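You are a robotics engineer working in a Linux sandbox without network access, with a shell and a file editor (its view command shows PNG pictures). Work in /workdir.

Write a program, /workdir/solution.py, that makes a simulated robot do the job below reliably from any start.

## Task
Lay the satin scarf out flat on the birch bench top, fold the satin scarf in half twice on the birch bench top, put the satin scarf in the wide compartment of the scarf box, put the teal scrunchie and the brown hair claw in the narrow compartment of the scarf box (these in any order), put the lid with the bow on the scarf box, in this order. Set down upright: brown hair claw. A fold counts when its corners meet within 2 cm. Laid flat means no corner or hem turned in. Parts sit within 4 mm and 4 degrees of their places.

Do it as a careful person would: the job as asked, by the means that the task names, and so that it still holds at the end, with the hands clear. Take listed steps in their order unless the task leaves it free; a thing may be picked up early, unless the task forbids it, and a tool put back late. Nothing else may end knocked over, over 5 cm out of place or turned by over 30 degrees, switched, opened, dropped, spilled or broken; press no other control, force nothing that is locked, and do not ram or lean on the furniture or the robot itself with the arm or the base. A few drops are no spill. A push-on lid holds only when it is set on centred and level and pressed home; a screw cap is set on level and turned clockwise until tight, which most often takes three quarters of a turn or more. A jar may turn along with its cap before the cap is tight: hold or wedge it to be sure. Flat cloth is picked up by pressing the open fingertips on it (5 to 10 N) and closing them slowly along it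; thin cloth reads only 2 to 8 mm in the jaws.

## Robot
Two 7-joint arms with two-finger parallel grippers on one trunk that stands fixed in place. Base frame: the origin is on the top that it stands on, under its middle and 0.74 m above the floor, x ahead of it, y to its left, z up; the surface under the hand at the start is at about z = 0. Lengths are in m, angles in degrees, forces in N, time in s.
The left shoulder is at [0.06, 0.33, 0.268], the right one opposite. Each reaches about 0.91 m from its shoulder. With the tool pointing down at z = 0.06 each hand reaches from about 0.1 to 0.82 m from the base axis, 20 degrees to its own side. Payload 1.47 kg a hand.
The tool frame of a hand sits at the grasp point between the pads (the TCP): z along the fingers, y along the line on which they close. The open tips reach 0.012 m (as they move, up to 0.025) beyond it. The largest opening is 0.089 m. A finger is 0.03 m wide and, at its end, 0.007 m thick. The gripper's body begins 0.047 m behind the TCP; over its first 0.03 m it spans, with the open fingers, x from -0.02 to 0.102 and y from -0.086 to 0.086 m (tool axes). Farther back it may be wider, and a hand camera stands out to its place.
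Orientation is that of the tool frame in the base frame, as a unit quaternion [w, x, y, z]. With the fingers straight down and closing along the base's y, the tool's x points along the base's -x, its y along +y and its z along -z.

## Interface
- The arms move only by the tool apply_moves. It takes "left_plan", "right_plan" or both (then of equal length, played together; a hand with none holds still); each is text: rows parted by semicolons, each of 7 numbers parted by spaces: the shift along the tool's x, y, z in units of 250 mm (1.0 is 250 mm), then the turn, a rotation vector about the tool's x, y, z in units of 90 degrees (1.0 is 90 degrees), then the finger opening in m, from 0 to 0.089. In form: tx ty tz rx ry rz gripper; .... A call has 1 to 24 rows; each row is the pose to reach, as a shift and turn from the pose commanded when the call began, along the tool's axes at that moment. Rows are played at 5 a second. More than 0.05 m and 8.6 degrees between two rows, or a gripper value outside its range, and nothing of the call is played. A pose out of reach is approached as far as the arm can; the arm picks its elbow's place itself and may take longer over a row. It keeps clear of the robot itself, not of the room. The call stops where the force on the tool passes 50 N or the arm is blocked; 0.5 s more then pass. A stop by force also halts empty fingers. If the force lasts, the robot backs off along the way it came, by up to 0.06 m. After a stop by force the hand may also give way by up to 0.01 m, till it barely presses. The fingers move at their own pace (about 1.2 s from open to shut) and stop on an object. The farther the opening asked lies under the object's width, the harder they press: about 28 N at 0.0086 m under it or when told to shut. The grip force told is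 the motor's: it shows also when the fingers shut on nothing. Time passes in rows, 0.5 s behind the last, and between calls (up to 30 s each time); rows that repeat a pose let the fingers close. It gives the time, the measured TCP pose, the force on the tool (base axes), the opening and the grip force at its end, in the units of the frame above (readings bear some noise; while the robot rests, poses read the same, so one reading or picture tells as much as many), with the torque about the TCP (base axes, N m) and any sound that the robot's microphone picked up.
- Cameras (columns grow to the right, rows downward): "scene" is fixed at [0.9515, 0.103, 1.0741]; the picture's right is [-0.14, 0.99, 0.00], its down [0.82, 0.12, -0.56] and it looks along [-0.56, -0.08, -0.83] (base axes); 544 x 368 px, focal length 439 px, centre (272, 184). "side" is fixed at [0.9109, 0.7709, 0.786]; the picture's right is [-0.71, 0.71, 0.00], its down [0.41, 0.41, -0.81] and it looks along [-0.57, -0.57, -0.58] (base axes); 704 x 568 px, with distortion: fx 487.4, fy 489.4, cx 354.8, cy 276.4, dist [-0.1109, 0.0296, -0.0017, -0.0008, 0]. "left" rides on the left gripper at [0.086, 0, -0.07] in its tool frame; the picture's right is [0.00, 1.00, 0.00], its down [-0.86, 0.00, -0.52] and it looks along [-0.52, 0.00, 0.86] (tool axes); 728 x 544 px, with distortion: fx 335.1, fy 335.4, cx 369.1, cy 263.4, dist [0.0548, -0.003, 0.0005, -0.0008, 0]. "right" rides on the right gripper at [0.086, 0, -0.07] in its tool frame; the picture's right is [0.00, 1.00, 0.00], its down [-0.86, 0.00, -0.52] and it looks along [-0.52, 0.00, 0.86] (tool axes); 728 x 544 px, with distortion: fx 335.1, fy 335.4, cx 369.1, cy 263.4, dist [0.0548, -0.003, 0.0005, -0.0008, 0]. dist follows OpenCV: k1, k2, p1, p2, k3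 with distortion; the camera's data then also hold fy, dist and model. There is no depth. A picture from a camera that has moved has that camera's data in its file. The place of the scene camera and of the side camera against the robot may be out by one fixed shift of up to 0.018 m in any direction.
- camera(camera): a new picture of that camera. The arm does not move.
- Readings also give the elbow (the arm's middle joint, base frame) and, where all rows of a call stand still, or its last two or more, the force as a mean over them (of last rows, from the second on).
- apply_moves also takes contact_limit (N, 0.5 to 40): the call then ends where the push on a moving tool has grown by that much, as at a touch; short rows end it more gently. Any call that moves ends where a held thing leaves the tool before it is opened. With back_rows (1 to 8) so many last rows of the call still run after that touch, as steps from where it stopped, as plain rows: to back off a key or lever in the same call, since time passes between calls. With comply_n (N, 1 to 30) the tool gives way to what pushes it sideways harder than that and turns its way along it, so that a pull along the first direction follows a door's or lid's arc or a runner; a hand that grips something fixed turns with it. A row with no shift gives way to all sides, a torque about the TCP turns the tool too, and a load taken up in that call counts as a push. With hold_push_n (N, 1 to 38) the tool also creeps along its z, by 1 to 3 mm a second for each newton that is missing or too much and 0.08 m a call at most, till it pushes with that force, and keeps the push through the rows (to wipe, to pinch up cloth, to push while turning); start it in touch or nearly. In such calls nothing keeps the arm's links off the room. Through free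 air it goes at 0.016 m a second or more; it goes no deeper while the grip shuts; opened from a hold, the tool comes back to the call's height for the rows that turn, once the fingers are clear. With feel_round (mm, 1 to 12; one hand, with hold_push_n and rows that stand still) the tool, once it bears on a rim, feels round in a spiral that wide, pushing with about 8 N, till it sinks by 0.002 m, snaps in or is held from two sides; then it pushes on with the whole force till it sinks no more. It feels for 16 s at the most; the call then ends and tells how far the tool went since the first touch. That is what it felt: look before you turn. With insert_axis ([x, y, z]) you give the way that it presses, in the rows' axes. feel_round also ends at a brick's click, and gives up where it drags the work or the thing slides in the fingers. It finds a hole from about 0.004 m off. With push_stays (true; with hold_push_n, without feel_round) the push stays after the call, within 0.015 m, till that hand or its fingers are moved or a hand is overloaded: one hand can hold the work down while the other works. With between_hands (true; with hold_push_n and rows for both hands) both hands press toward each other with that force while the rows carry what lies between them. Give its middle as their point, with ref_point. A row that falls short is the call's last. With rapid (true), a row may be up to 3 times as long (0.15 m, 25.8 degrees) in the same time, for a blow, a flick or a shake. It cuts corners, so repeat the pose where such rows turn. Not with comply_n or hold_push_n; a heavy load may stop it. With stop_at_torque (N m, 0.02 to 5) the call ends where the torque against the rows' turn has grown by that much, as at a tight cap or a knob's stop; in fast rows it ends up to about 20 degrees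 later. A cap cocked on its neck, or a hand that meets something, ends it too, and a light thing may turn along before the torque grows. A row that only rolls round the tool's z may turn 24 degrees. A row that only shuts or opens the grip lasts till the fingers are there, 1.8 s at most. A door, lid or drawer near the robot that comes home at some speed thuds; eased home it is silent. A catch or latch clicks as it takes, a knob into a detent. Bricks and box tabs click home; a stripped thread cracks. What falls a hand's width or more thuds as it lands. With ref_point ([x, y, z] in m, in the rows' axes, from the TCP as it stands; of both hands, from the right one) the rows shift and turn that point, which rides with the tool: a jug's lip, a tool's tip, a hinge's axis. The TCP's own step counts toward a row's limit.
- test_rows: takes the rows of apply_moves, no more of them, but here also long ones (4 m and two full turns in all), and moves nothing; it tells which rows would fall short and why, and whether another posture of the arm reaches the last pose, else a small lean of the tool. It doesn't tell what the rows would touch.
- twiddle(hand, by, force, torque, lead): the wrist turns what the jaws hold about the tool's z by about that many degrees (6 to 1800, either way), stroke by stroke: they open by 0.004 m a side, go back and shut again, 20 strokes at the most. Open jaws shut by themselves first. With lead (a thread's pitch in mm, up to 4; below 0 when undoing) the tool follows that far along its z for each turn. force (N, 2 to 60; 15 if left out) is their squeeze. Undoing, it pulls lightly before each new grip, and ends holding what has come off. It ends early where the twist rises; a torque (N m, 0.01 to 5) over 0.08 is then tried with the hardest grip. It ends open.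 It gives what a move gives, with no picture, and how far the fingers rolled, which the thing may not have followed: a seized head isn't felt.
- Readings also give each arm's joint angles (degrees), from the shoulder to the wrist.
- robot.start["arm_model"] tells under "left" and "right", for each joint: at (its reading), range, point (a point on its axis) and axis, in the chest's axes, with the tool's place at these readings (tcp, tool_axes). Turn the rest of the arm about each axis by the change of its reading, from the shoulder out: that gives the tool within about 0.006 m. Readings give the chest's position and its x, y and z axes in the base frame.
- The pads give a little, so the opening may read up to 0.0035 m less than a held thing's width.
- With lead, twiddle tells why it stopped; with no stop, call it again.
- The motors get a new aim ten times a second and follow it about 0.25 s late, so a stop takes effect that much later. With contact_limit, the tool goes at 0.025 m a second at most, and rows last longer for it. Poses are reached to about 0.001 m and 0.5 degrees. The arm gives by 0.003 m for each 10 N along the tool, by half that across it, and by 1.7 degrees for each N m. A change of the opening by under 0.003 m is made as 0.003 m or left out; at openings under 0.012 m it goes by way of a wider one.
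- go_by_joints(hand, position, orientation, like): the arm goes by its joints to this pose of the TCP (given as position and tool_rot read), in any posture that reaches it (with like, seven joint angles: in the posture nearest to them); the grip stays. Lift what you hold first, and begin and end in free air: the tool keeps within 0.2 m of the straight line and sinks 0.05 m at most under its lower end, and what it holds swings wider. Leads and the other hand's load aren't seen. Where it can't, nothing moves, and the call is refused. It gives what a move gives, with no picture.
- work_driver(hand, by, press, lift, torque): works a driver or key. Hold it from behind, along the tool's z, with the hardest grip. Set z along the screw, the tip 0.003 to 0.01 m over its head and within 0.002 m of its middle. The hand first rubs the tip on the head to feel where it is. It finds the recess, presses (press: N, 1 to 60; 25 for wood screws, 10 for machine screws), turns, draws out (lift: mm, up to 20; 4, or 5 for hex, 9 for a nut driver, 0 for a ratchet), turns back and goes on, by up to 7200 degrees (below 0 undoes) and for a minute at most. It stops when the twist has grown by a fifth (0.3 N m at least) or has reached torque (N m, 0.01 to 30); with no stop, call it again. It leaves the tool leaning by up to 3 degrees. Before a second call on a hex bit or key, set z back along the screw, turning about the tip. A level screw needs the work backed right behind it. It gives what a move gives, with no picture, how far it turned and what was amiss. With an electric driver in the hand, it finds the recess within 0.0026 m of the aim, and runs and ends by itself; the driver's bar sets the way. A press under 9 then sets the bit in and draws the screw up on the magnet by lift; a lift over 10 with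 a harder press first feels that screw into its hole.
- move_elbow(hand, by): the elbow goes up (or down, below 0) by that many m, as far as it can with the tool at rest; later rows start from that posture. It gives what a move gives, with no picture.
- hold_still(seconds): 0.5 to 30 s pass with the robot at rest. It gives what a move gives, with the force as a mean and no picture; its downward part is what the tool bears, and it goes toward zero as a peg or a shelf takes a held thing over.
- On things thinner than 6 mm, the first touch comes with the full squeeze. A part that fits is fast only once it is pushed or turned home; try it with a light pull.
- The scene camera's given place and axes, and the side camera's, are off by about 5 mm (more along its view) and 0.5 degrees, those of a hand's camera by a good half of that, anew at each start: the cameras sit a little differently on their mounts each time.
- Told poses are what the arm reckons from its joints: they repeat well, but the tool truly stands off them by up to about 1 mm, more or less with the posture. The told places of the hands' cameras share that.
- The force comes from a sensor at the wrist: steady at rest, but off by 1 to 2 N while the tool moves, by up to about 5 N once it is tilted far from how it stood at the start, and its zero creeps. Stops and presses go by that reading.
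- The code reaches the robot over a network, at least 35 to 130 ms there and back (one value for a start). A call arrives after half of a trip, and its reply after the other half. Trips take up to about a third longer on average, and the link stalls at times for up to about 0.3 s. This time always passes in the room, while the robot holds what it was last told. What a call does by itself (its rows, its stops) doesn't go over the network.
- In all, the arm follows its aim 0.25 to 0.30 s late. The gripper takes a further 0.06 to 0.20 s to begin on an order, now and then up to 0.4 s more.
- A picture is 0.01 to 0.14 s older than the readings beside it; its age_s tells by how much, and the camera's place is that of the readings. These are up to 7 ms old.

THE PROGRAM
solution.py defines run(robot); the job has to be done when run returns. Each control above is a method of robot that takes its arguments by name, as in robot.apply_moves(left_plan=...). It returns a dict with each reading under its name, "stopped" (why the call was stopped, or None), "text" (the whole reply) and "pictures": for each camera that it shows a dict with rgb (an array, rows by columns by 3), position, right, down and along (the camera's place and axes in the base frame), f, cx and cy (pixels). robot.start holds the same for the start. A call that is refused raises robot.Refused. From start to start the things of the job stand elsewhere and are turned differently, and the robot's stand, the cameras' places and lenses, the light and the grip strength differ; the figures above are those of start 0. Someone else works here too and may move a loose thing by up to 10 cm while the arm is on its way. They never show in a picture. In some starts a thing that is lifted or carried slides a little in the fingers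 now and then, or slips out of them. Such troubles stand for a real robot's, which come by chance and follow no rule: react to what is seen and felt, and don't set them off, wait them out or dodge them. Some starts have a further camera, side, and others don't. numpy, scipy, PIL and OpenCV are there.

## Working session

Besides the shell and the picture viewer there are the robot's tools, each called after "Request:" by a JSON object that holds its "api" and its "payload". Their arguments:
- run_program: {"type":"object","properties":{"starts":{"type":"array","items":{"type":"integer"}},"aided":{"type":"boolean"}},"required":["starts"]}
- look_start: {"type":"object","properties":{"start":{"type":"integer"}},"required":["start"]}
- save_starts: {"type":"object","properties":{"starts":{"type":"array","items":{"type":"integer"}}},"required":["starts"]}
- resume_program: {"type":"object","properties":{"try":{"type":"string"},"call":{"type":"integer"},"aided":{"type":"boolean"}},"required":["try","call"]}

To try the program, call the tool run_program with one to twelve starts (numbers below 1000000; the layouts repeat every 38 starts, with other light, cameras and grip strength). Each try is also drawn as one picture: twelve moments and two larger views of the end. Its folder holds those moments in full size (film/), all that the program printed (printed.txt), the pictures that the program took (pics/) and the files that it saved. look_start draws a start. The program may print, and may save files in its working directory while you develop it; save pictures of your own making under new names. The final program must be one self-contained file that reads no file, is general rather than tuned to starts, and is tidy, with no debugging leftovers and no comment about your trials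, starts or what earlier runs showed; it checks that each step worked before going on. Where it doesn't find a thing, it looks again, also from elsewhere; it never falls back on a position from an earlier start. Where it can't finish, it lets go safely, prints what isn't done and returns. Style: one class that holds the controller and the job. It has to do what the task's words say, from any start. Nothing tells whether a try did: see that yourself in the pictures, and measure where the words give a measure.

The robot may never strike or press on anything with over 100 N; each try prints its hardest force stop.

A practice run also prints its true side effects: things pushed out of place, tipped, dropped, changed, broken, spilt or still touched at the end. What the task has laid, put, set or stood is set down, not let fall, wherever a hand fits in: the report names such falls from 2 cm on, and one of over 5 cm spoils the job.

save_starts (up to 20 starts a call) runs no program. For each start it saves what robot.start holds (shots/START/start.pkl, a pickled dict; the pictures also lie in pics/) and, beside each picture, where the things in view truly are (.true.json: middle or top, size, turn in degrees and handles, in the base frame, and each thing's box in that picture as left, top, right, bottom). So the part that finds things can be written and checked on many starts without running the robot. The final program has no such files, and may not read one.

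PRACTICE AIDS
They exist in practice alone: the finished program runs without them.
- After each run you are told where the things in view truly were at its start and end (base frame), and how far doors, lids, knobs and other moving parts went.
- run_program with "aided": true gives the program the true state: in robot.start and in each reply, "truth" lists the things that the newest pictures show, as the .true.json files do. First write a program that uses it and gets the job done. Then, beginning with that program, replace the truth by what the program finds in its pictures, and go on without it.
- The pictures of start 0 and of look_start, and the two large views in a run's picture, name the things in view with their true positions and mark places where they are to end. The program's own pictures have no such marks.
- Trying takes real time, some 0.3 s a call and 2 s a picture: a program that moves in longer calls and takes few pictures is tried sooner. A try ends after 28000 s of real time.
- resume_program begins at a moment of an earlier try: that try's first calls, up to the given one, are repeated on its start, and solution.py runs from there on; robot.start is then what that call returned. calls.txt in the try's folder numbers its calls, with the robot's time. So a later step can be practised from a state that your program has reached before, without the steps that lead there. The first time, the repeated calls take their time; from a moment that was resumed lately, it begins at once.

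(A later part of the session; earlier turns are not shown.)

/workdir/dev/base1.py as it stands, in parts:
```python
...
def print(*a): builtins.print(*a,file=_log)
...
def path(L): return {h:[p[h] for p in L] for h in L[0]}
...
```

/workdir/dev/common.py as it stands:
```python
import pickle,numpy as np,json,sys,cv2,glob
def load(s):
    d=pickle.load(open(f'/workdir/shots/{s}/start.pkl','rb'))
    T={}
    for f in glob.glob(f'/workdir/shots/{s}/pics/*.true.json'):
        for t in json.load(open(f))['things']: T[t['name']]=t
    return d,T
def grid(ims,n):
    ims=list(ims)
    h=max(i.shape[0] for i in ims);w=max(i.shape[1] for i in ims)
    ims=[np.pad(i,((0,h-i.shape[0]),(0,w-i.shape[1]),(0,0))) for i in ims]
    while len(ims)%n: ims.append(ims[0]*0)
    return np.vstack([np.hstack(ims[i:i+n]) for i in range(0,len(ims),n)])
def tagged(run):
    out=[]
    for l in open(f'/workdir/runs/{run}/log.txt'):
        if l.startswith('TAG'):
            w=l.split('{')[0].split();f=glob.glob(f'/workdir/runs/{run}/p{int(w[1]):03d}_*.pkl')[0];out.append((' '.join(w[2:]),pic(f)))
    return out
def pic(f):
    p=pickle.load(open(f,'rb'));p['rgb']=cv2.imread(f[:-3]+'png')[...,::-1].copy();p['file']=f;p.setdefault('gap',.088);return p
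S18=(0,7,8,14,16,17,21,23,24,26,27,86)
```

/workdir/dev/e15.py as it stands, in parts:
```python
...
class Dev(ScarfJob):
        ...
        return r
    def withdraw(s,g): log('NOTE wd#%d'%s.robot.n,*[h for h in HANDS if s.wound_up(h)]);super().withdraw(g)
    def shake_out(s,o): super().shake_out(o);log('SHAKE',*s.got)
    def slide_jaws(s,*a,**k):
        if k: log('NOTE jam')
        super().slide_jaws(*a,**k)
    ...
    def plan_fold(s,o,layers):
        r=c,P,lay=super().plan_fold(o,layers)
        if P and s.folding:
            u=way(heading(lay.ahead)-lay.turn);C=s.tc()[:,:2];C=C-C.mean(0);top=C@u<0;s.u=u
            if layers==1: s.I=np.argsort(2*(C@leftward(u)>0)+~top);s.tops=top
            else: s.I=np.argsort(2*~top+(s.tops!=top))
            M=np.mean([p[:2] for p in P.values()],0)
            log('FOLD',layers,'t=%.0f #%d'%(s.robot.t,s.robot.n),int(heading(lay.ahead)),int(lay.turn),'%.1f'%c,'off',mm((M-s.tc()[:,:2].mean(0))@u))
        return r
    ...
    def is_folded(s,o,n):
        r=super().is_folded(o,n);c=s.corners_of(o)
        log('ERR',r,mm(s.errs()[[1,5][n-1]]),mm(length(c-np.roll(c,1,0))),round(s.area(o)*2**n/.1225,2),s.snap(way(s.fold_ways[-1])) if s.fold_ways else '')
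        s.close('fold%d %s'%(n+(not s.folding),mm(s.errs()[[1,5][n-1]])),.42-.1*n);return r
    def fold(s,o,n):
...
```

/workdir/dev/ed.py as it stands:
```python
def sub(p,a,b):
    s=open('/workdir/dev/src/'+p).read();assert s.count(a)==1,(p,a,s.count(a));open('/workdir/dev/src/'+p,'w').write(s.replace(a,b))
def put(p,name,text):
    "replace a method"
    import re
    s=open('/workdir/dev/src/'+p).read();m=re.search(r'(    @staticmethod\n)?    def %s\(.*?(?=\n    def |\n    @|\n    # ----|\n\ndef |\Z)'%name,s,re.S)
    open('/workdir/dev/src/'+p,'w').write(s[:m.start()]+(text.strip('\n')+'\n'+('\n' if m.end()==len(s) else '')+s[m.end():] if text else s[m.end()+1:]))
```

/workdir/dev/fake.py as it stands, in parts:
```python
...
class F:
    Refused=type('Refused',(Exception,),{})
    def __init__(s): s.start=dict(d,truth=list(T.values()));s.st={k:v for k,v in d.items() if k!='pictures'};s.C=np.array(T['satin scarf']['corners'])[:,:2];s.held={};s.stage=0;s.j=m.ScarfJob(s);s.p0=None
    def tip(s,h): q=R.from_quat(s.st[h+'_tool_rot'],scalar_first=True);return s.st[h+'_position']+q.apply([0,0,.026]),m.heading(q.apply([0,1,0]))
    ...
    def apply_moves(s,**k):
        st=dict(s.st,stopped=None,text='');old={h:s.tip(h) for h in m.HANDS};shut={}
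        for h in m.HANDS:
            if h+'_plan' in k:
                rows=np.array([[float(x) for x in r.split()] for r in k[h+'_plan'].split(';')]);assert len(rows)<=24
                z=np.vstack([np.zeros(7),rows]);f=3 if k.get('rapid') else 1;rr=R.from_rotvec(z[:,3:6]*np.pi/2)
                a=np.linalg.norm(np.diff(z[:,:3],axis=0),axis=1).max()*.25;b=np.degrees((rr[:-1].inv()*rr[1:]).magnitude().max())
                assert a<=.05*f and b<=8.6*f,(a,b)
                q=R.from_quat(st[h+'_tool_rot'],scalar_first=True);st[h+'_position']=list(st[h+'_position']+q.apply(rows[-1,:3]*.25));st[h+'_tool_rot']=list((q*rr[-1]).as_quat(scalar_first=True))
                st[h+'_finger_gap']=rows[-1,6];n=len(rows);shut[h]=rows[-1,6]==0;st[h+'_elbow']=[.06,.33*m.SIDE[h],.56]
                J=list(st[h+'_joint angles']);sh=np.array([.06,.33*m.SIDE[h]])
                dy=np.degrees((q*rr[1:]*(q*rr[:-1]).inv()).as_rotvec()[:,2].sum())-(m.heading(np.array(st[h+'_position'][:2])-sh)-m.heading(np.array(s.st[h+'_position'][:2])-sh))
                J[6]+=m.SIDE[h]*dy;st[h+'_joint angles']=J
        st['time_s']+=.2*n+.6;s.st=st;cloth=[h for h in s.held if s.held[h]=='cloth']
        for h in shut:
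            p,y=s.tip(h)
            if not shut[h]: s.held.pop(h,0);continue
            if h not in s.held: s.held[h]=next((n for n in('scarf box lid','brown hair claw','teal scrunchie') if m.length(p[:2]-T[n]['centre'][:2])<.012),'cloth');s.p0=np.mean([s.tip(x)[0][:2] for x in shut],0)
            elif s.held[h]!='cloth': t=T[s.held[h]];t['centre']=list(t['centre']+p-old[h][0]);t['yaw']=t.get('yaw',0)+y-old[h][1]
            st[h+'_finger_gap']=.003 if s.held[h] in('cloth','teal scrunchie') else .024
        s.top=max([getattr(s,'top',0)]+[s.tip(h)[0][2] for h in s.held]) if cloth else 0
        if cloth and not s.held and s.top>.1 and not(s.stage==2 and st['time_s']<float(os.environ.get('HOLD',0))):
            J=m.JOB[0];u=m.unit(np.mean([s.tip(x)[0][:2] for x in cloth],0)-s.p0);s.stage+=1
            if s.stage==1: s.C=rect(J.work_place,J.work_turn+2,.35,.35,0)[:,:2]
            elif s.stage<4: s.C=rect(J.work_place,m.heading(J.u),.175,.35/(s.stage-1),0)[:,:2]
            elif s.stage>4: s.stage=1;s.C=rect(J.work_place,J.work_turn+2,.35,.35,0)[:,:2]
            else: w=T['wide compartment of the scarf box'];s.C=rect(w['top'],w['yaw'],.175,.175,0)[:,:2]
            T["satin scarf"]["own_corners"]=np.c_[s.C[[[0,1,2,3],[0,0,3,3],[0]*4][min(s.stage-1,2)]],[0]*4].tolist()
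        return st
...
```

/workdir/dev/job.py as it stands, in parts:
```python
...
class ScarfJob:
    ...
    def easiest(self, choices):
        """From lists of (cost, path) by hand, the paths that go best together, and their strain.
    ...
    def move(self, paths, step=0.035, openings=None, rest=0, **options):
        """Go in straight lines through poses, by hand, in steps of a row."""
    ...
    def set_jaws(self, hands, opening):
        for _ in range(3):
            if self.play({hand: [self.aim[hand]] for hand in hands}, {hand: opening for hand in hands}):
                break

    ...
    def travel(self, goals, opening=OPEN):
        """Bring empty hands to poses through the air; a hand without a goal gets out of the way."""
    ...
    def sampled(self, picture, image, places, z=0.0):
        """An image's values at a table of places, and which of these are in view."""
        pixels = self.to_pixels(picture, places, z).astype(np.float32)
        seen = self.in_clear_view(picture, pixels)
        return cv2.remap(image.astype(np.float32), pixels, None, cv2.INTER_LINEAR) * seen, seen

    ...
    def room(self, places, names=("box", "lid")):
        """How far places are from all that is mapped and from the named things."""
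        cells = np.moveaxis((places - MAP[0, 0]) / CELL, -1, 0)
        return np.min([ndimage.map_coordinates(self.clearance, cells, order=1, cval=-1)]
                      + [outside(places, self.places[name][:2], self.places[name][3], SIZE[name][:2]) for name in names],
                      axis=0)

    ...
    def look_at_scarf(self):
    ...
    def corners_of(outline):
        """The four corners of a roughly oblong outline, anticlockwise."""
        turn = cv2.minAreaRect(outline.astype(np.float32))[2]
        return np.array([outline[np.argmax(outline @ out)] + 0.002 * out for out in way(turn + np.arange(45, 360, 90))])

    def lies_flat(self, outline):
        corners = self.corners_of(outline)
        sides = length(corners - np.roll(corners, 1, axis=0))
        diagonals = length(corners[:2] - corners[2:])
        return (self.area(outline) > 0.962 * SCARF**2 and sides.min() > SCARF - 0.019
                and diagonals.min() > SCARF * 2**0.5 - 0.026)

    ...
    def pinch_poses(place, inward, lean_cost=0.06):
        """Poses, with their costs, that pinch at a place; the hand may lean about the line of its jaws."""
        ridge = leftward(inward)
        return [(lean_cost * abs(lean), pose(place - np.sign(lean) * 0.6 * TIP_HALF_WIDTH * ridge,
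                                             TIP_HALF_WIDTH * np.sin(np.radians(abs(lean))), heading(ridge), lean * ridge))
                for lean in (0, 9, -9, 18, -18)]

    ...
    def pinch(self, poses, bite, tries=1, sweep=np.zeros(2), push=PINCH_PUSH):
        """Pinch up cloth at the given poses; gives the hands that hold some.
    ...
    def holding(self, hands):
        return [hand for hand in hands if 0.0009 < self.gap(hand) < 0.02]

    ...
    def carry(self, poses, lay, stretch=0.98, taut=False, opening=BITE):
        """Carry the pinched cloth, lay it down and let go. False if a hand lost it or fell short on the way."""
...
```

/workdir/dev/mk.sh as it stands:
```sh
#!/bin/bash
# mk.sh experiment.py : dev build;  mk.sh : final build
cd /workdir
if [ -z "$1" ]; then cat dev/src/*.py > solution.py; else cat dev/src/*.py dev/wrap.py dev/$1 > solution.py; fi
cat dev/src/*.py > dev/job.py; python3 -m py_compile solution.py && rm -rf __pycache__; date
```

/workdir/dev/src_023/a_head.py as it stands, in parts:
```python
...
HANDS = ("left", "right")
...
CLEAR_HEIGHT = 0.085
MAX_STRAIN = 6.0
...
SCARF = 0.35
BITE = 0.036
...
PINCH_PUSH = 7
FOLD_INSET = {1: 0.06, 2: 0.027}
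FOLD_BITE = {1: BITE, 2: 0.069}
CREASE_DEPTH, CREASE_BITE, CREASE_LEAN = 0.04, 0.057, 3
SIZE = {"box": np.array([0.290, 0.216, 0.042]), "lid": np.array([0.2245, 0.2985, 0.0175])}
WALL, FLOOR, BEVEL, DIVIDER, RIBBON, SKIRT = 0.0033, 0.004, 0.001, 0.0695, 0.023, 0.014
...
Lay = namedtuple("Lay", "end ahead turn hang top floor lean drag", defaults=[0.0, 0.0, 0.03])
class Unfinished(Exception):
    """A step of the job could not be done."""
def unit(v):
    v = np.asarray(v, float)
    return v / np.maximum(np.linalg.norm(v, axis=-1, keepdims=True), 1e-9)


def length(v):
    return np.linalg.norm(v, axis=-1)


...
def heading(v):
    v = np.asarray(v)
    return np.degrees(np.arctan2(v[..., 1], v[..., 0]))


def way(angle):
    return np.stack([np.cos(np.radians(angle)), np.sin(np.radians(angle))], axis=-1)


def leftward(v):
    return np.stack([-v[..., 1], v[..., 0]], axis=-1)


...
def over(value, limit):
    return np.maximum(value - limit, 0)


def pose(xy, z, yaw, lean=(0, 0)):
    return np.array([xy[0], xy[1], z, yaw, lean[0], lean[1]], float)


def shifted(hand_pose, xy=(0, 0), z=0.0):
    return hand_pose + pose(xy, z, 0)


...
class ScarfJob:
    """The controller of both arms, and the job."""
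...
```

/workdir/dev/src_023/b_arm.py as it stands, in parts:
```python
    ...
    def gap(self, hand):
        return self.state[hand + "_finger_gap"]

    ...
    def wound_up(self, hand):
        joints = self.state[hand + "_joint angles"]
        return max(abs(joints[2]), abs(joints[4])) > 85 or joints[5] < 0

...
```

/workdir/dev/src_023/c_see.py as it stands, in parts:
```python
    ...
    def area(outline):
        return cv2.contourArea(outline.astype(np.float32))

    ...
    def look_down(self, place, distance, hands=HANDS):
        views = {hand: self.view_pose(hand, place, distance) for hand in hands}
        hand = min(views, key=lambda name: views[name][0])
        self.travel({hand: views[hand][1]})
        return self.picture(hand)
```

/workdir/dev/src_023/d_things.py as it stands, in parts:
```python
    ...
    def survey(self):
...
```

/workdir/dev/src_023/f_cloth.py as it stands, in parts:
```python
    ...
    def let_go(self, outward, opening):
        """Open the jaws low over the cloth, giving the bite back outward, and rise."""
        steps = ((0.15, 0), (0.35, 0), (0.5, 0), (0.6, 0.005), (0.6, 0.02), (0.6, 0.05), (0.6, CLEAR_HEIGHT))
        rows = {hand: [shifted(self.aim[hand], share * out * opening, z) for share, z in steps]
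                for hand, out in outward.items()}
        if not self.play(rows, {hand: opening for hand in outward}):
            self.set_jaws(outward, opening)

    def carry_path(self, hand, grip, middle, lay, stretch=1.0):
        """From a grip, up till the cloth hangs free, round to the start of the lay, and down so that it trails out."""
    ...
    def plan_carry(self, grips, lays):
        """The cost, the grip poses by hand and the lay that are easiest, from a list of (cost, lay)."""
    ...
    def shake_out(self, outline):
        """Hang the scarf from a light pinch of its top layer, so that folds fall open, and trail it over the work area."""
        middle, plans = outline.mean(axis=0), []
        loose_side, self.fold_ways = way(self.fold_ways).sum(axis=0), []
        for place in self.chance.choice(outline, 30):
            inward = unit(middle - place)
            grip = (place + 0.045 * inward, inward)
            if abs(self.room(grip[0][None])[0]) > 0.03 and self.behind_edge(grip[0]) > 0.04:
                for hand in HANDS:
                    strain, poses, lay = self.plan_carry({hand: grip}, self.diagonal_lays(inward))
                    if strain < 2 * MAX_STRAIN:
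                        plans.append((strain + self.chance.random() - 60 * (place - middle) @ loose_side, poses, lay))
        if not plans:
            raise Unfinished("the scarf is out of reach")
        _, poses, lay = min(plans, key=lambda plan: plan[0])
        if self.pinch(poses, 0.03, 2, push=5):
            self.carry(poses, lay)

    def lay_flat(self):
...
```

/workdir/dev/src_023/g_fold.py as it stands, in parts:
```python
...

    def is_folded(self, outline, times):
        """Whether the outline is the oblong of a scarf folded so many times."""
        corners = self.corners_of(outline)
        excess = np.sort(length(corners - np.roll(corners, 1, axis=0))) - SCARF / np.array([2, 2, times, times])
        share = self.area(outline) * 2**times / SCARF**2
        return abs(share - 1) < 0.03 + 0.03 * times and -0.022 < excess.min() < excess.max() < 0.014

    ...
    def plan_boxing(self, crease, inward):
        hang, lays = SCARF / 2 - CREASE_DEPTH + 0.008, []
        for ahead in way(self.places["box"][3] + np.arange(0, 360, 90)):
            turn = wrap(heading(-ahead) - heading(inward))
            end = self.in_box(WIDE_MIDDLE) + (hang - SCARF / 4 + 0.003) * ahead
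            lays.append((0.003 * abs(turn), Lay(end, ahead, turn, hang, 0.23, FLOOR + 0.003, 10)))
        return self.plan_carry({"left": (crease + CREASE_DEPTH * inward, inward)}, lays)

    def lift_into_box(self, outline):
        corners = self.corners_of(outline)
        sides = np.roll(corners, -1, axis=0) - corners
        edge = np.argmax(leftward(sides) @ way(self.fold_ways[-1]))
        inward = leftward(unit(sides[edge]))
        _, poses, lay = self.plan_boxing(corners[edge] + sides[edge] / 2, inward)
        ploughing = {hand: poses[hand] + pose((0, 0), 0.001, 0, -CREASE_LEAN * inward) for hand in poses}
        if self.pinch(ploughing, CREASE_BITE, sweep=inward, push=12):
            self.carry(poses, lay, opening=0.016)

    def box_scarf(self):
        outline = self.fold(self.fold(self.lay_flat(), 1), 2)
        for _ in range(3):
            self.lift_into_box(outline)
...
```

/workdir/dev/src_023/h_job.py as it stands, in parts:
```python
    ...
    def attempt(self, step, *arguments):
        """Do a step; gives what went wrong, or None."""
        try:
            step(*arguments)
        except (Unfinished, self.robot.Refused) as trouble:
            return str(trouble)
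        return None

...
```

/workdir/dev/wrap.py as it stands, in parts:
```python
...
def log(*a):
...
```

```bash
cd /workdir/dev; python3 - <<'E'
from ed import *
s=open('src/g_fold.py').read()
i=s.index('    def is_folded')
new='''    # ---- Folding. Both hands plough up one edge at its ends and bring it over to the opposite edge.

    def fold_paths(self, near, far, layers):
        """The strain and the paths, by hand, that bring two corners onto two others and pay the hem out."""
        ahead, depth, plans = unit(np.sum(far - near, axis=0)), FOLD_DEPTH[layers], []
        low = 0.003 + 0.002 * layers
        for hands in (HANDS, HANDS[::-1]):
            choices = {}
            for hand, corner, goal, other in zip(hands, near, far, near[::-1]):
                span = goal - corner - (2 * depth - 0.002) * ahead
                arc = [pose(share * span, rise * length(span), 0, share**2 * 10 * ahead) for share, rise in FOLD_ARC]
                arc = np.array(arc + [pose(span, low, 0, 10 * ahead), pose(span + (depth + 0.014) * ahead, low, 0)])
                grips = self.pinch_poses(corner + depth * ahead + FOLD_INSET * unit(other - corner), ahead, 0.15)
                choices[hand] = [(cost, grip + arc) for cost, grip in grips]
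            plans.append(self.easiest(choices))
        return min(plans, key=lambda plan: plan[0])

    def plan_fold(self, corners, layers):
        """The cost of the best fold with what follows it, its paths, and the corners that move and that stay."""
        plans = []
        for ring in (np.roll(corners, -edge, axis=0) for edge in range(4)):
            near, far = ring[:2], ring[:1:-1]
            crease = (near + far) / 2
            if length(far - near).min() > 0.75 * SCARF:
                cost, paths = self.fold_paths(near, far, layers)
                cost += 400 * over(0.012, self.room(ring).min())
                if layers == 1:
                    cost += self.plan_fold(np.vstack([crease, ring[2:]]), 2)[0]
                else:
                    cost += self.plan_boxing(crease.mean(axis=0), unit(np.sum(far - near, axis=0)))[0] / 2
                plans.append((cost, paths, near, far))
        return min(plans, key=lambda plan: plan[0])

    def hem_offset(self, picture, place, outward, z=0.002):
        """The shift outward from a place to where the cloth truly ends."""
        steps = np.arange(-0.022, 0.03, 0.0005)
        places = place + np.linspace(-0.007, 0.007, 7)[:, None, None] * leftward(outward) + steps[:, None] * outward
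        teal = self.sampled(picture, self.teal(picture), places, z)[0] > 0.5
        return outward * np.median([steps[line].max() for line in teal if line[:5].any() and not line[-1]] or 0)

    def corner_offsets(self, hands, corners, outward):
        """How far the two corners of an edge lie from where they were thought to be, as the hands over them see it."""
        offsets = []
        for hand, corner, sideways in zip(hands, corners, unit(corners - corners[::-1])):
            picture = self.picture(hand)
            offset = self.hem_offset(picture, corner - FOLD_INSET * sideways, outward)
            offsets.append(offset + self.hem_offset(picture, corner + offset - 0.017 * outward, sideways))
        return np.array(offsets)

    def plough(self, poses, inward, depth, layers):
        """Pinch up all layers of an edge, with the outer finger starting on the bare bench."""
        leaning = {hand: poses[hand] + pose((0, 0), 0, 0, -PLOUGH_LEAN[layers] * inward) for hand in poses}
        return self.pinch(leaning, depth + 0.011, sweep=inward, push=PLOUGH_PUSH) == list(poses)

    def fold_over(self, corners, layers):
        """One go at a fold. The hems are measured anew before the pinch and again before the edge is set down."""
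        _, paths, near, far = self.plan_fold(corners, layers)
        ahead = unit(np.sum(far - near, axis=0))
        self.travel({hand: shifted(path[0], z=CLEAR_HEIGHT) for hand, path in paths.items()}, BITE)
        at_start = self.corner_offsets(paths, near, -ahead)
        if length(at_start).max() > 0.02:
            return
        paths = {hand: shifted(path, offset) for (hand, path), offset in zip(paths.items(), at_start)}
        going = (self.plough({hand: path[0] for hand, path in paths.items()}, ahead, FOLD_DEPTH[layers], layers)
                 and self.move({hand: path[1:-2] for hand, path in paths.items()}, step=0.025))
        if not going or len(self.holding(HANDS)) < 2:
            done = length(paths["left"][:, :3] - self.aim["left"][:3]).argmin()
            self.move({hand: shifted(path[done::-1], -0.003 * ahead, 0.005) for hand, path in paths.items()}, step=0.025)
            self.pay_out({hand: shifted(self.aim[hand], -FOLD_DEPTH[layers] * ahead) for hand in paths})
            return
        change = self.corner_offsets(paths, far, ahead) - at_start
        change = np.outer(change @ ahead, ahead) + change.mean(axis=0) @ leftward(ahead) * leftward(ahead)
        paths = {hand: shifted(path, offset) for (hand, path), offset in zip(paths.items(), change)}
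        self.move({hand: path[-2] for hand, path in paths.items()}, step=0.012)
        self.pay_out({hand: path[-1] for hand, path in paths.items()})
        self.fold_ways.append(heading(ahead))

    def pay_out(self, ends):
        """Open the jaws a little and draw them on, so that the gathered edge runs out flat."""
        self.set_jaws(ends, 0.013)
        self.move(ends, step=0.008)
        self.move({hand: shifted(self.aim[hand], z=0.04) for hand in ends})

    def fold(self, outline, layers):
        """Fold the scarf in half; gives its new outline."""
        for _ in range(3):
            self.fold_over(self.corners_of(outline), layers)
            outline = self.look_at_scarf()[0]
            if self.is_folded(outline, layers):
                return outline
            if not (self.lies_flat(outline) if layers == 1 else self.is_folded(outline, 1)):
                break
        raise Unfinished("the corners of a fold do not meet")

'''
open('src/g_fold.py','w').write(new+s[i:])
put('g_fold.py','lift_into_box','''
    def lift_into_box(self, outline):
        corners = self.corners_of(outline)
        sides = np.roll(corners, -1, axis=0) - corners
        edge = np.argmax(leftward(sides) @ way(self.fold_ways[-1]))
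        crease, inward = corners[edge] + sides[edge] / 2, leftward(unit(sides[edge]))
        _, poses, lay = self.plan_boxing(crease, inward)
        (hand, grip), = poses.items()
        self.travel({hand: shifted(grip, z=CLEAR_HEIGHT)}, BITE)
        poses = {hand: shifted(grip, self.hem_offset(self.picture(hand), crease, -inward, 0.008))}
        if self.plough(poses, inward, CREASE_DEPTH, 4):
            self.carry(poses, lay, opening=0.016)
''')
sub('a_head.py','''FOLD_INSET = {1: 0.06, 2: 0.027}
FOLD_BITE = {1: BITE, 2: 0.069}
CREASE_DEPTH, CREASE_BITE, CREASE_LEAN = 0.04, 0.057, 3
''','''PLOUGH_PUSH = 10
PLOUGH_LEAN = {1: 1.5, 2: 2.0, 4: 0.0}
FOLD_DEPTH = {1: 0.026, 2: 0.036}
FOLD_INSET = 0.019
FOLD_ARC = [(0, 0), (0.1, 0.15), (0.3, 0.326), (0.5, 0.43), (0.72, 0.34), (0.92, 0.13)]
CREASE_DEPTH = 0.03
''')
E
./mk.sh; cat > t16.py <<'E'
from common import *
import types
from job import *
d,T=load(0);J=ScarfJob(types.SimpleNamespace(start=d));J.front_edge=(np.array([1.,0]),.5);J.room=lambda p:np.ones(3);J.plan_boxing=lambda *a:(0,)
for turn in (-45,-30,-15,0,15,30):
  print('turn',turn)
  for x in (.33,.37,.41,.45):
    row=[]
    for y in (-.2,-.14,-.07,0,.07):
        C=np.array([x,y])+SCARF/2**.5*way(turn+np.arange(45,360,90))
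        c,p,n,f=J.plan_fold(C,1);row.append('%5.1f(%4d)'%(c,heading((f-n).sum(0))))
    print(x,*row)
E
time python3 t16.py; cat room.py | head -30
```

```text
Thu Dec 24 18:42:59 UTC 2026
turn -45
0.33  28.5(  44)  12.7(  44)   6.4( -45)   6.2(  44)   6.3(  44)
0.37  30.9(  45)   5.3(  45)   3.5(  45)   4.0( -45)   3.5( -45)
0.41  39.3(  45)  15.8(  45)   3.8(  45)   3.9(-135)   3.8( -45)
0.45  58.1(  45)  29.9(-135)   4.3(-135)   3.9( 135)   4.3( 135)
turn -30
0.33  31.8(  59)  17.7(  59)   6.1(  59)   5.9( -30)   7.9(  59)
0.37  18.4(  59)   8.6(  59)   3.8(  59)   4.1( -30)   4.2( -30)
0.41  10.3(  59)   3.7(  59)   3.8(  59)   3.7(-120)   5.2( 150)
0.45  25.6(  59)   7.0(  59)   4.2( 149)   3.9( 150)   4.6( 150)
turn -15
0.33  35.5(  75)  19.8(  75)   7.0(  75)   8.8( -14)   8.5(-105)
0.37  20.6(  75)  12.3(  75)   4.3(  75)   4.6(  75)   5.6(-105)
0.41  10.1(  75)   5.0(  75)   4.0(  75)   5.0(-105)   6.2(-105)
0.45   4.6(  75)   4.4(  75)   5.5(  75)   4.8( 165)   6.5( 165)
turn 0
0.33  37.1(  89)  24.1(  89)  11.0(  89)  11.4(   0)  11.1( -90)
0.37  23.8(  90)  13.0(  90)   5.8(  90)   7.6( -90)   5.6( -90)
0.41  12.0(  90)   6.0(  90)   5.3(  90)   5.5(  90)   5.3( -90)
0.45   6.7(  90)   4.9(  90)   5.2( -90)   6.5( -90)   5.6(  90)
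turn 15
0.33  33.8(  14)  29.4(  14)   8.8( 104)   8.6(  14)   7.3( -75)
0.37  43.6(  14)  17.4( 104)   5.9( 104)   5.0( -75)   4.6( -75)
0.41  37.3(-165)   7.9( 104)   6.6( 104)   5.2( 104)   4.2( -75)
0.45  38.2(-165)   7.6( 104)   6.6(-165)   4.7(-165)   5.7( -75)
turn 30
0.33  40.7(  29)  11.2(  29)   8.1( -60)   5.8(  29)   6.2( -60)
0.37  48.0(  30)  15.8(-150)   4.4(  30)   4.1(  30)   3.9( -60)
0.41  51.3(-150)  18.3(-150)   5.3(-150)   3.8( 119)   3.9( -60)
0.45  62.0(-150)  32.0(-150)   4.7(-150)   3.8(-150)   4.2(-150)
from common import *
def rect(t):
    c=np.array(t.get('centre',t.get('top')))[:2];a=np.radians(t['yaw']);R=np.array([[np.cos(a),-np.sin(a)],[np.sin(a),np.cos(a)]])
    return c+(np.array([[1,1],[1,-1],[-1,-1],[-1,1]])*np.array(t['size'][:2])/2)@R.T
K=200
def px(p): p=np.atleast_2d(p); return np.int32(np.round(np.c_[150-p[:,1]*K,180-p[:,0]*K]))
ims=[]
for s in range(38):
    d,T=load(s)
    free=np.zeros((220,300),np.uint8)
    b=T.get('birch bench top') or ({'top': [0.238, -0.03, 0.0], 'size': [1.59, 0.835], 'yaw': 90.0} if s==4 else {'top': [0.288, 0.164, 0.0], 'size': [1.59, 0.835], 'yaw': 45.0})
    cv2.fillPoly(free,[px(rect(b))],1)
    for n in('scarf box','scarf box lid','small dish'):
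        if n in T: cv2.fillPoly(free,[px(rect(T[n]))],0)
    for p,r in (([.06,.33],.13),([.06,-.33],.13),([0,0],.08)): cv2.circle(free,tuple(px(p)[0].tolist()),int(r*K),0,-1)
    D=(cv2.distanceTransform(free,cv2.DIST_L2,5)-cv2.distanceTransform(1-free,cv2.DIST_L2,5))/K
    yy,xx=np.mgrid[:220,:300];X=(180-yy)/K;Y=(150-xx)/K
    ok=(X>.15)&(np.hypot(X-.06,Y-.33)<.66)&(np.hypot(X-.06,Y+.33)<.66)
    best=(-9,)
    for a in range(-45,45,5):
        k=np.zeros((91,91),np.uint8);cv2.fillPoly(k,[px(rect({'centre':[0,0],'size':[.3,.3],'yaw':a}))-[150-45,180-45]],1)
        e=np.where(ok,cv2.erode(D,k),-9);i=np.unravel_index(e.argmax(),e.shape)
        if e[i]>best[0]:best=(e[i],X[i],Y[i],a)
    P=rect({'centre':best[1:3],'size':[.3,.3],'yaw':best[3]})
    print(s,np.round(best,3),'min r',np.hypot(P[:,0]-.06,abs(P[:,1])-.33).min().round(2))
    im=np.dstack([free*90]*3);cv2.polylines(im,[px(P)],True,(255,255,0),1);cv2.putText(im,'%d %.3f'%(s,best[0]),(5,20),0,.6,(0,255,0),2);ims.append(im)
cv2.imwrite('m.png',grid(ims,6))
real	0m40.949s
user	0m40.229s
sys	0m0.168s
```

```bash
cd /workdir/dev; cat > e16.py <<'E'


JOB=[];CAP=340
class Cap(Exception): pass
def mm(v): return str(np.int32(np.round(np.array(v)*1e3)).tolist()).replace(',','')
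class Dev(ScarfJob):
    mode=0
    def tc(s): return np.array(s.robot.T['satin scarf']['own_corners'])
    def errs(s): return np.sort([length(a-b) for a,b in itertools.combinations(s.tc(),2)])
    def snap(s,u,o=None):
        C=s.tc()[s.I,:2];C=C-(C.mean(0) if o is None else o);return mm(C@u)+mm(C@leftward(u))
    def lies_flat(s,o):
        log('flat?',round(s.area(o)/.1225,2));r=super().lies_flat(o)
        if s.robot.t>CAP-(30 if r else 60): raise Cap
        return r
    def withdraw(s,g): log('NOTE wd#%d'%s.robot.n,*[h for h in HANDS if s.wound_up(h)]);super().withdraw(g)
    def shake_out(s,o): super().shake_out(o);log('SHAKE')
    def slide_jaws(s,*a,**k):
        if k: log('NOTE jam')
        super().slide_jaws(*a,**k)
    def close(s,tag,d): s.look_down(s.scarf_place,d);log('TAG',s.robot.n,tag)
    def fold_over(s,corners,layers):
        c,P,near,far=s.plan_fold(corners,layers);s.u=u=unit((far-near).sum(0));C=s.tc()[:,:2];s.o=far.mean(0);C=C-C.mean(0);top=C@u<0
        if layers==1: s.I=np.argsort(2*(C@leftward(u)>0)+~top);s.tops=top
        else: s.I=np.argsort(2*~top+(s.tops==top))
        log('FOLD',layers,'d',mm(FOLD_DEPTH[layers]),'t=%.0f #%d'%(s.robot.t,s.robot.n),int(heading(u)),'%.1f'%c,s.snap(u,s.o));s.mode=layers
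        super().fold_over(corners,layers);s.mode=0
    def plough(s,poses,inward,depth,layers):
        C=s.tc()[s.I];r=super().plough(poses,inward,depth,layers)
        for h in poses: s.picture(h);log('TAG',s.robot.n,'pin%d %s'%(layers,mm(depth)))
        D=s.tc()[s.I];log('HELD',*['%.1f'%(s.gap(h)*1e3) for h in poses],mm((D-C)[:,:2]@inward),'z'+mm(D[:,2]));return r
    def pay_out(s,ends):
        if s.mode: log('SNAP z'+mm(s.tc()[s.I,2]));s.picture('scene');log('SNAP low',s.snap(s.u,s.o))
        super().pay_out(ends)
    def is_folded(s,o,n):
        r=super().is_folded(o,n);c=s.corners_of(o);e=s.errs()[[1,5][n-1]]
        log('ERR',r,mm(e),mm(length(c-np.roll(c,1,0))),round(s.area(o)*2**n/.1225,2),s.snap(s.u,s.o))
        log('TAG',s.robot.n,'fold%d %s'%(n,mm(e)));return e<.045
    def xfer(s,outline,name):
        side,depth,lean,push=dict(A=(1,.03,0,10),B=(1,.022,0,10),C=(1,.04,-1,16),D=(-1,.037,2.5,10))[name]
        globals()['PLOUGH_PUSH']=push;PLOUGH_LEAN[4]=lean
        corners=s.corners_of(outline);sides=np.roll(corners,-1,0)-corners;edge=np.argmax(side*leftward(sides)@s.u)
        crease,inward=corners[edge]+sides[edge]/2,leftward(unit(sides[edge]));s.u=side*inward
        hang=SCARF/2-depth+.008;lay=Lay(s.work_place-(hang-SCARF/4+.003)*inward,-inward,0,hang,.2,.003*(side>0),10)
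        c,poses,lay=min((s.plan_carry({h:(crease+depth*inward,inward)},[(0,lay)]) for h in HANDS),key=lambda p:p[0]);(hand,grip),=poses.items()
        s.travel({hand:shifted(grip,z=CLEAR_HEIGHT)},BITE);off=s.hem_offset(s.picture(hand),crease,-inward,.008 if side>0 else .002);poses={hand:shifted(grip,off)}
        log('XFER',name,'#%d'%s.robot.n,'%.1f'%c,mm(off@inward),s.snap(s.u))
        if s.plough(poses,inward,depth,4):
            path=s.carry_path(hand,poses[hand],poses[hand][:2],lay)
            s.move({hand:path[2:8]},step=.04);s.picture('scene');log('TAG',s.robot.n,'hang');log('SNAP hang',mm(.2-s.tc()[s.I,2]),s.snap(s.u))
            s.move({hand:path[8:]});s.picture('scene');log('SNAP laid',s.snap(s.u))
            if side>0: s.let_go({hand:-inward},.016)
            else: s.pay_out({hand:s.aim[hand]+pose(-(depth+.014)*inward,0,0,10*inward)})
            s.scarf_place=s.work_place
        o=s.look_at_scarf()[0];e=s.errs()[5];c=s.corners_of(o);log('TAG',s.robot.n,'xfer %s %s'%(name,mm(e)))
        log('ERR',mm(e),s.snap(s.u),mm(length(c-np.roll(c,1,0))),'at',mm((c.mean(0)-s.work_place)@inward))
        if e>.06: raise Cap
        return o
def main(robot,start):
    j=Dev(robot);JOB.append(j);FOLD_DEPTH[1]=(.025,.035)[start%2];FOLD_DEPTH[2]=(.028,.037)[start//2%2]
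    j.survey()
    for _ in range(3):
        if j.attempt(j.make_room) is None: break
    try:
        while True:
            try: o=j.fold(j.fold(j.lay_flat(),1),2);break
            except Unfinished as e: log('STEP',e,'t=%.0f'%robot.t);j.attempt(j.release)
        for name in ('ABDCDA','BCDADB','CADBDC')[start%3]*2:
            if robot.t>CAP-20: break
            o=j.xfer(o,name)
    except Cap: pass
E
python3 - <<'E'
from ed import *
sub('f_cloth.py','< 2 * MAX_STRAIN:\n                return outline','< 3 * MAX_STRAIN:\n                return outline')
E
./mk.sh e16.py; time python3 fake.py 570 | cut -c1-2500
```

```text
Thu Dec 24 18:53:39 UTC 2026
flat? 0.28 flat? 1.0 FOLD 1 d 25 t=61 #47 91 7.8 [-350 0 -351 -1][-175 -175 175 175] ERR False 350 [350 351 351 350] 2.0 [-350 0 -351 -1][-175 -175 175 175] flat? 1.0 FOLD 1 d 25 t=84 #68 91 8.0 [-349 1 -349 1][-175 -174 175 176] ERR False 350 [351 350 351 350] 1.99 [-349 1 -349 1][-175 -174 175 176] flat? 1.0 FOLD 1 d 25 t=106 #89 91 7.6 [-350 0 -351 -1][-175 -175 175 175] ERR False 350 [350 351 350 352] 2.0 [-350 0 -351 -1][-175 -175 175 175] flat? 1.0 STEP the corners of a fold do not meet t=128 flat? 1.0 FOLD 1 d 25 t=133 #114 91 7.8 [-350 0 -350 0][-175 -175 175 175] ERR False 350 [350 351 350 352] 2.0 [-350 0 -350 0][-175 -175 175 175] flat? 1.0 FOLD 1 d 25 t=155 #135 92 7.8 [-349 1 -349 1][-175 -175 175 175] ERR False 350 [350 351 350 350] 1.99 [-349 1 -349 1][-175 -175 175 175] flat? 1.0 FOLD 1 d 25 t=177 #156 91 8.0 [-349 1 -349 1][-174 -174 176 176] ERR False 350 [349 351 349 351] 2.0 [-349 1 -349 1][-174 -174 176 176] flat? 1.0 STEP the corners of a fold do not meet t=199 flat? 1.0 FOLD 1 d 25 t=204 #181 92 7.7 [-350 0 -350 0][-174 -175 176 175] ERR False 350 [351 349 352 352] 1.99 [-350 0 -350 0][-174 -175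 176 175] flat? 1.0 FOLD 1 d 25 t=226 #202 92 7.3 [-351 -1 -351 -1][-175 -175 175 175] ERR False 350 [351 349 349 351] 2.0 [-351 -1 -351 -1][-175 -175 175 175] flat? 1.0 FOLD 1 d 25 t=249 #223 91 7.8 [-350 0 -350 0][-175 -174 175 176] ERR False 350 [350 349 351 351] 2.0 [-350 0 -350 0][-175 -174 175 176] flat? 1.0 STEP the corners of a fold do not meet t=271 flat? 1.0 FOLD 1 d 25 t=276 #248 91 7.8 [-350 0 -351 -1][-175 -174 175 176] ERR False 350 [350 349 351 351] 1.99 [-350 0 -351 -1][-175 -174 175 176] flat? 1.0 FOLD 1 d 25 t=298 #269 91 7.8 [-351 -1 -351 -1][-175 -175 175 175] ERR False 350 [350 351 349 350] 2.0 [-351 -1 -351 -1][-175 -175 175 175] flat? 1.0 END t=320 wall=17 
real	0m17.935s
user	0m17.595s
sys	0m0.393s
```

```bash
cd /workdir/dev; python3 - <<'E'
s=open('fake.py').read()
s=s.replace("if cloth and not s.held and s.top>.1 and not(s.stage==2 and st['time_s']<float(os.environ.get('HOLD',0))):","if cloth and not s.held and s.top>.03 and not(s.stage==3 and st['time_s']<float(os.environ.get('HOLD',0))):")
open('fake.py','w').write(s)
E
HOLD=999 python3 fake.py 570 | cut -c1-1500; HOLD=999 python3 fake.py 587 | cut -c1-700
```

```text
flat? 0.28 flat? 1.0 FOLD 1 d 25 t=61 #47 91 7.8 [-350 0 -351 -1][-175 -175 175 175] ERR True 0 [176 351 174 350] 1.0 [-263 -263 -263 -263][-175 175 -175 175] FOLD 2 d 37 t=84 #68 1 6.9 [-351 -351 -1 -1][-87 -87 -87 -87] NOTE wd#87 ERR True 0 [176 178 177 176] 1.0 [-263 -263 -263 -263][-87 -87 -87 -87] XFER A #92 0.1 2 [0 0 0 0][0 0 0 0] ERR 0 [0 0 0 0][0 0 0 0] [176 176 174 176] at 0 XFER B #108 0.1 1 [0 0 0 0][0 0 0 0] ERR 0 [0 0 0 0][0 0 0 0] [176 176 174 176] at 0 XFER D #124 0.2 1 [0 0 0 0][0 0 0 0] ERR 0 [0 0 0 0][0 0 0 0] [176 176 174 176] at 0 XFER C #142 0.1 2 [0 0 0 0][0 0 0 0] ERR 0 [0 0 0 0][0 0 0 0] [176 176 174 176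] at 0 XFER D #158 0.2 1 [0 0 0 0][0 0 0 0] ERR 0 [0 0 0 0][0 0 0 0] [176 176 174 176] at 0 XFER A #176 0.1 1 [0 0 0 0][0 0 0 0] ERR 0 [0 0 0 0][0 0 0 0] [176 176 174 176] at 0 XFER A #192 0.1 1 [0 0 0 0][0 0 0 0] ERR 0 [0 0 0 0][0 0 0 0] [176 176 174 176] at 0 XFER B #208 0.1 1 [0 0 0 0][0 0 0 0] ERR 0 [0 0 0 0][0 0 0 0] [176 176 174 176] at 0 XFER D #224 0.2 1 [0 0 0 0][0 0 0 0] ERR 0 [0 0 0 0][0 0 0 0] [176 176 174 176] at 0 XFER C #242 0.1 2 [0 0 0 0][0 0 0 0] ERR 0 [0 0 0 0][0 0 0 0] [176 176 174 176] at 0 XFER D #258 0.2 1 [0 0 0 0][0 0 0 0] ERR 0 [0 0 0 0][0 0 0 0] [176 176 174 176] at 0 END t=338 wall=10 
flat? 0.28 NOTE wd#34 flat? 1.0 FOLD 1 d 35 t=71 #49 -57 6.9 [-351 -1 -350 0][-175 -175 175 175] ERR True 0 [177 351 174 350] 1.0 [-263 -263 -263 -263][175 -175 175 -175] FOLD 2 d 37 t=92 #70 32 8.9 [-349 -349 1 1][88 88 87 87] NOTE wd#89 ERR True 0 [176 176 177 176] 1.0 [-262 -262 -262 -262][-87 -87 -87 -87] XFER C #94 0.0 1 [0 0 0 0][0 0 0 0] ERR 0 [0 0 0 0][0 0 0 0] [176 176 175 175] at 0 XFER A #110 0.1 1 [0 0 0 0][0 0 0 0] ERR 0 [0 0 0 0][0 0 0 0] [176 176 175 175] at 0 XFER D #126 0.1 1 [0 0 0 0][0 0 0 0] ERR 0 [0 0 0 0][0 0 0 0] [176 176 175 175] at 0 XFER B #144 0.1 1 [0 0 0 0][0 0 0 0] ERR 0 [0 0 0 0][0 0 0 0] [176 176 175 175] at 0 XFER D #160 0.1 1 [0 0 0 0][0 0 0 0] ERR 0 [0 0 0 
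```

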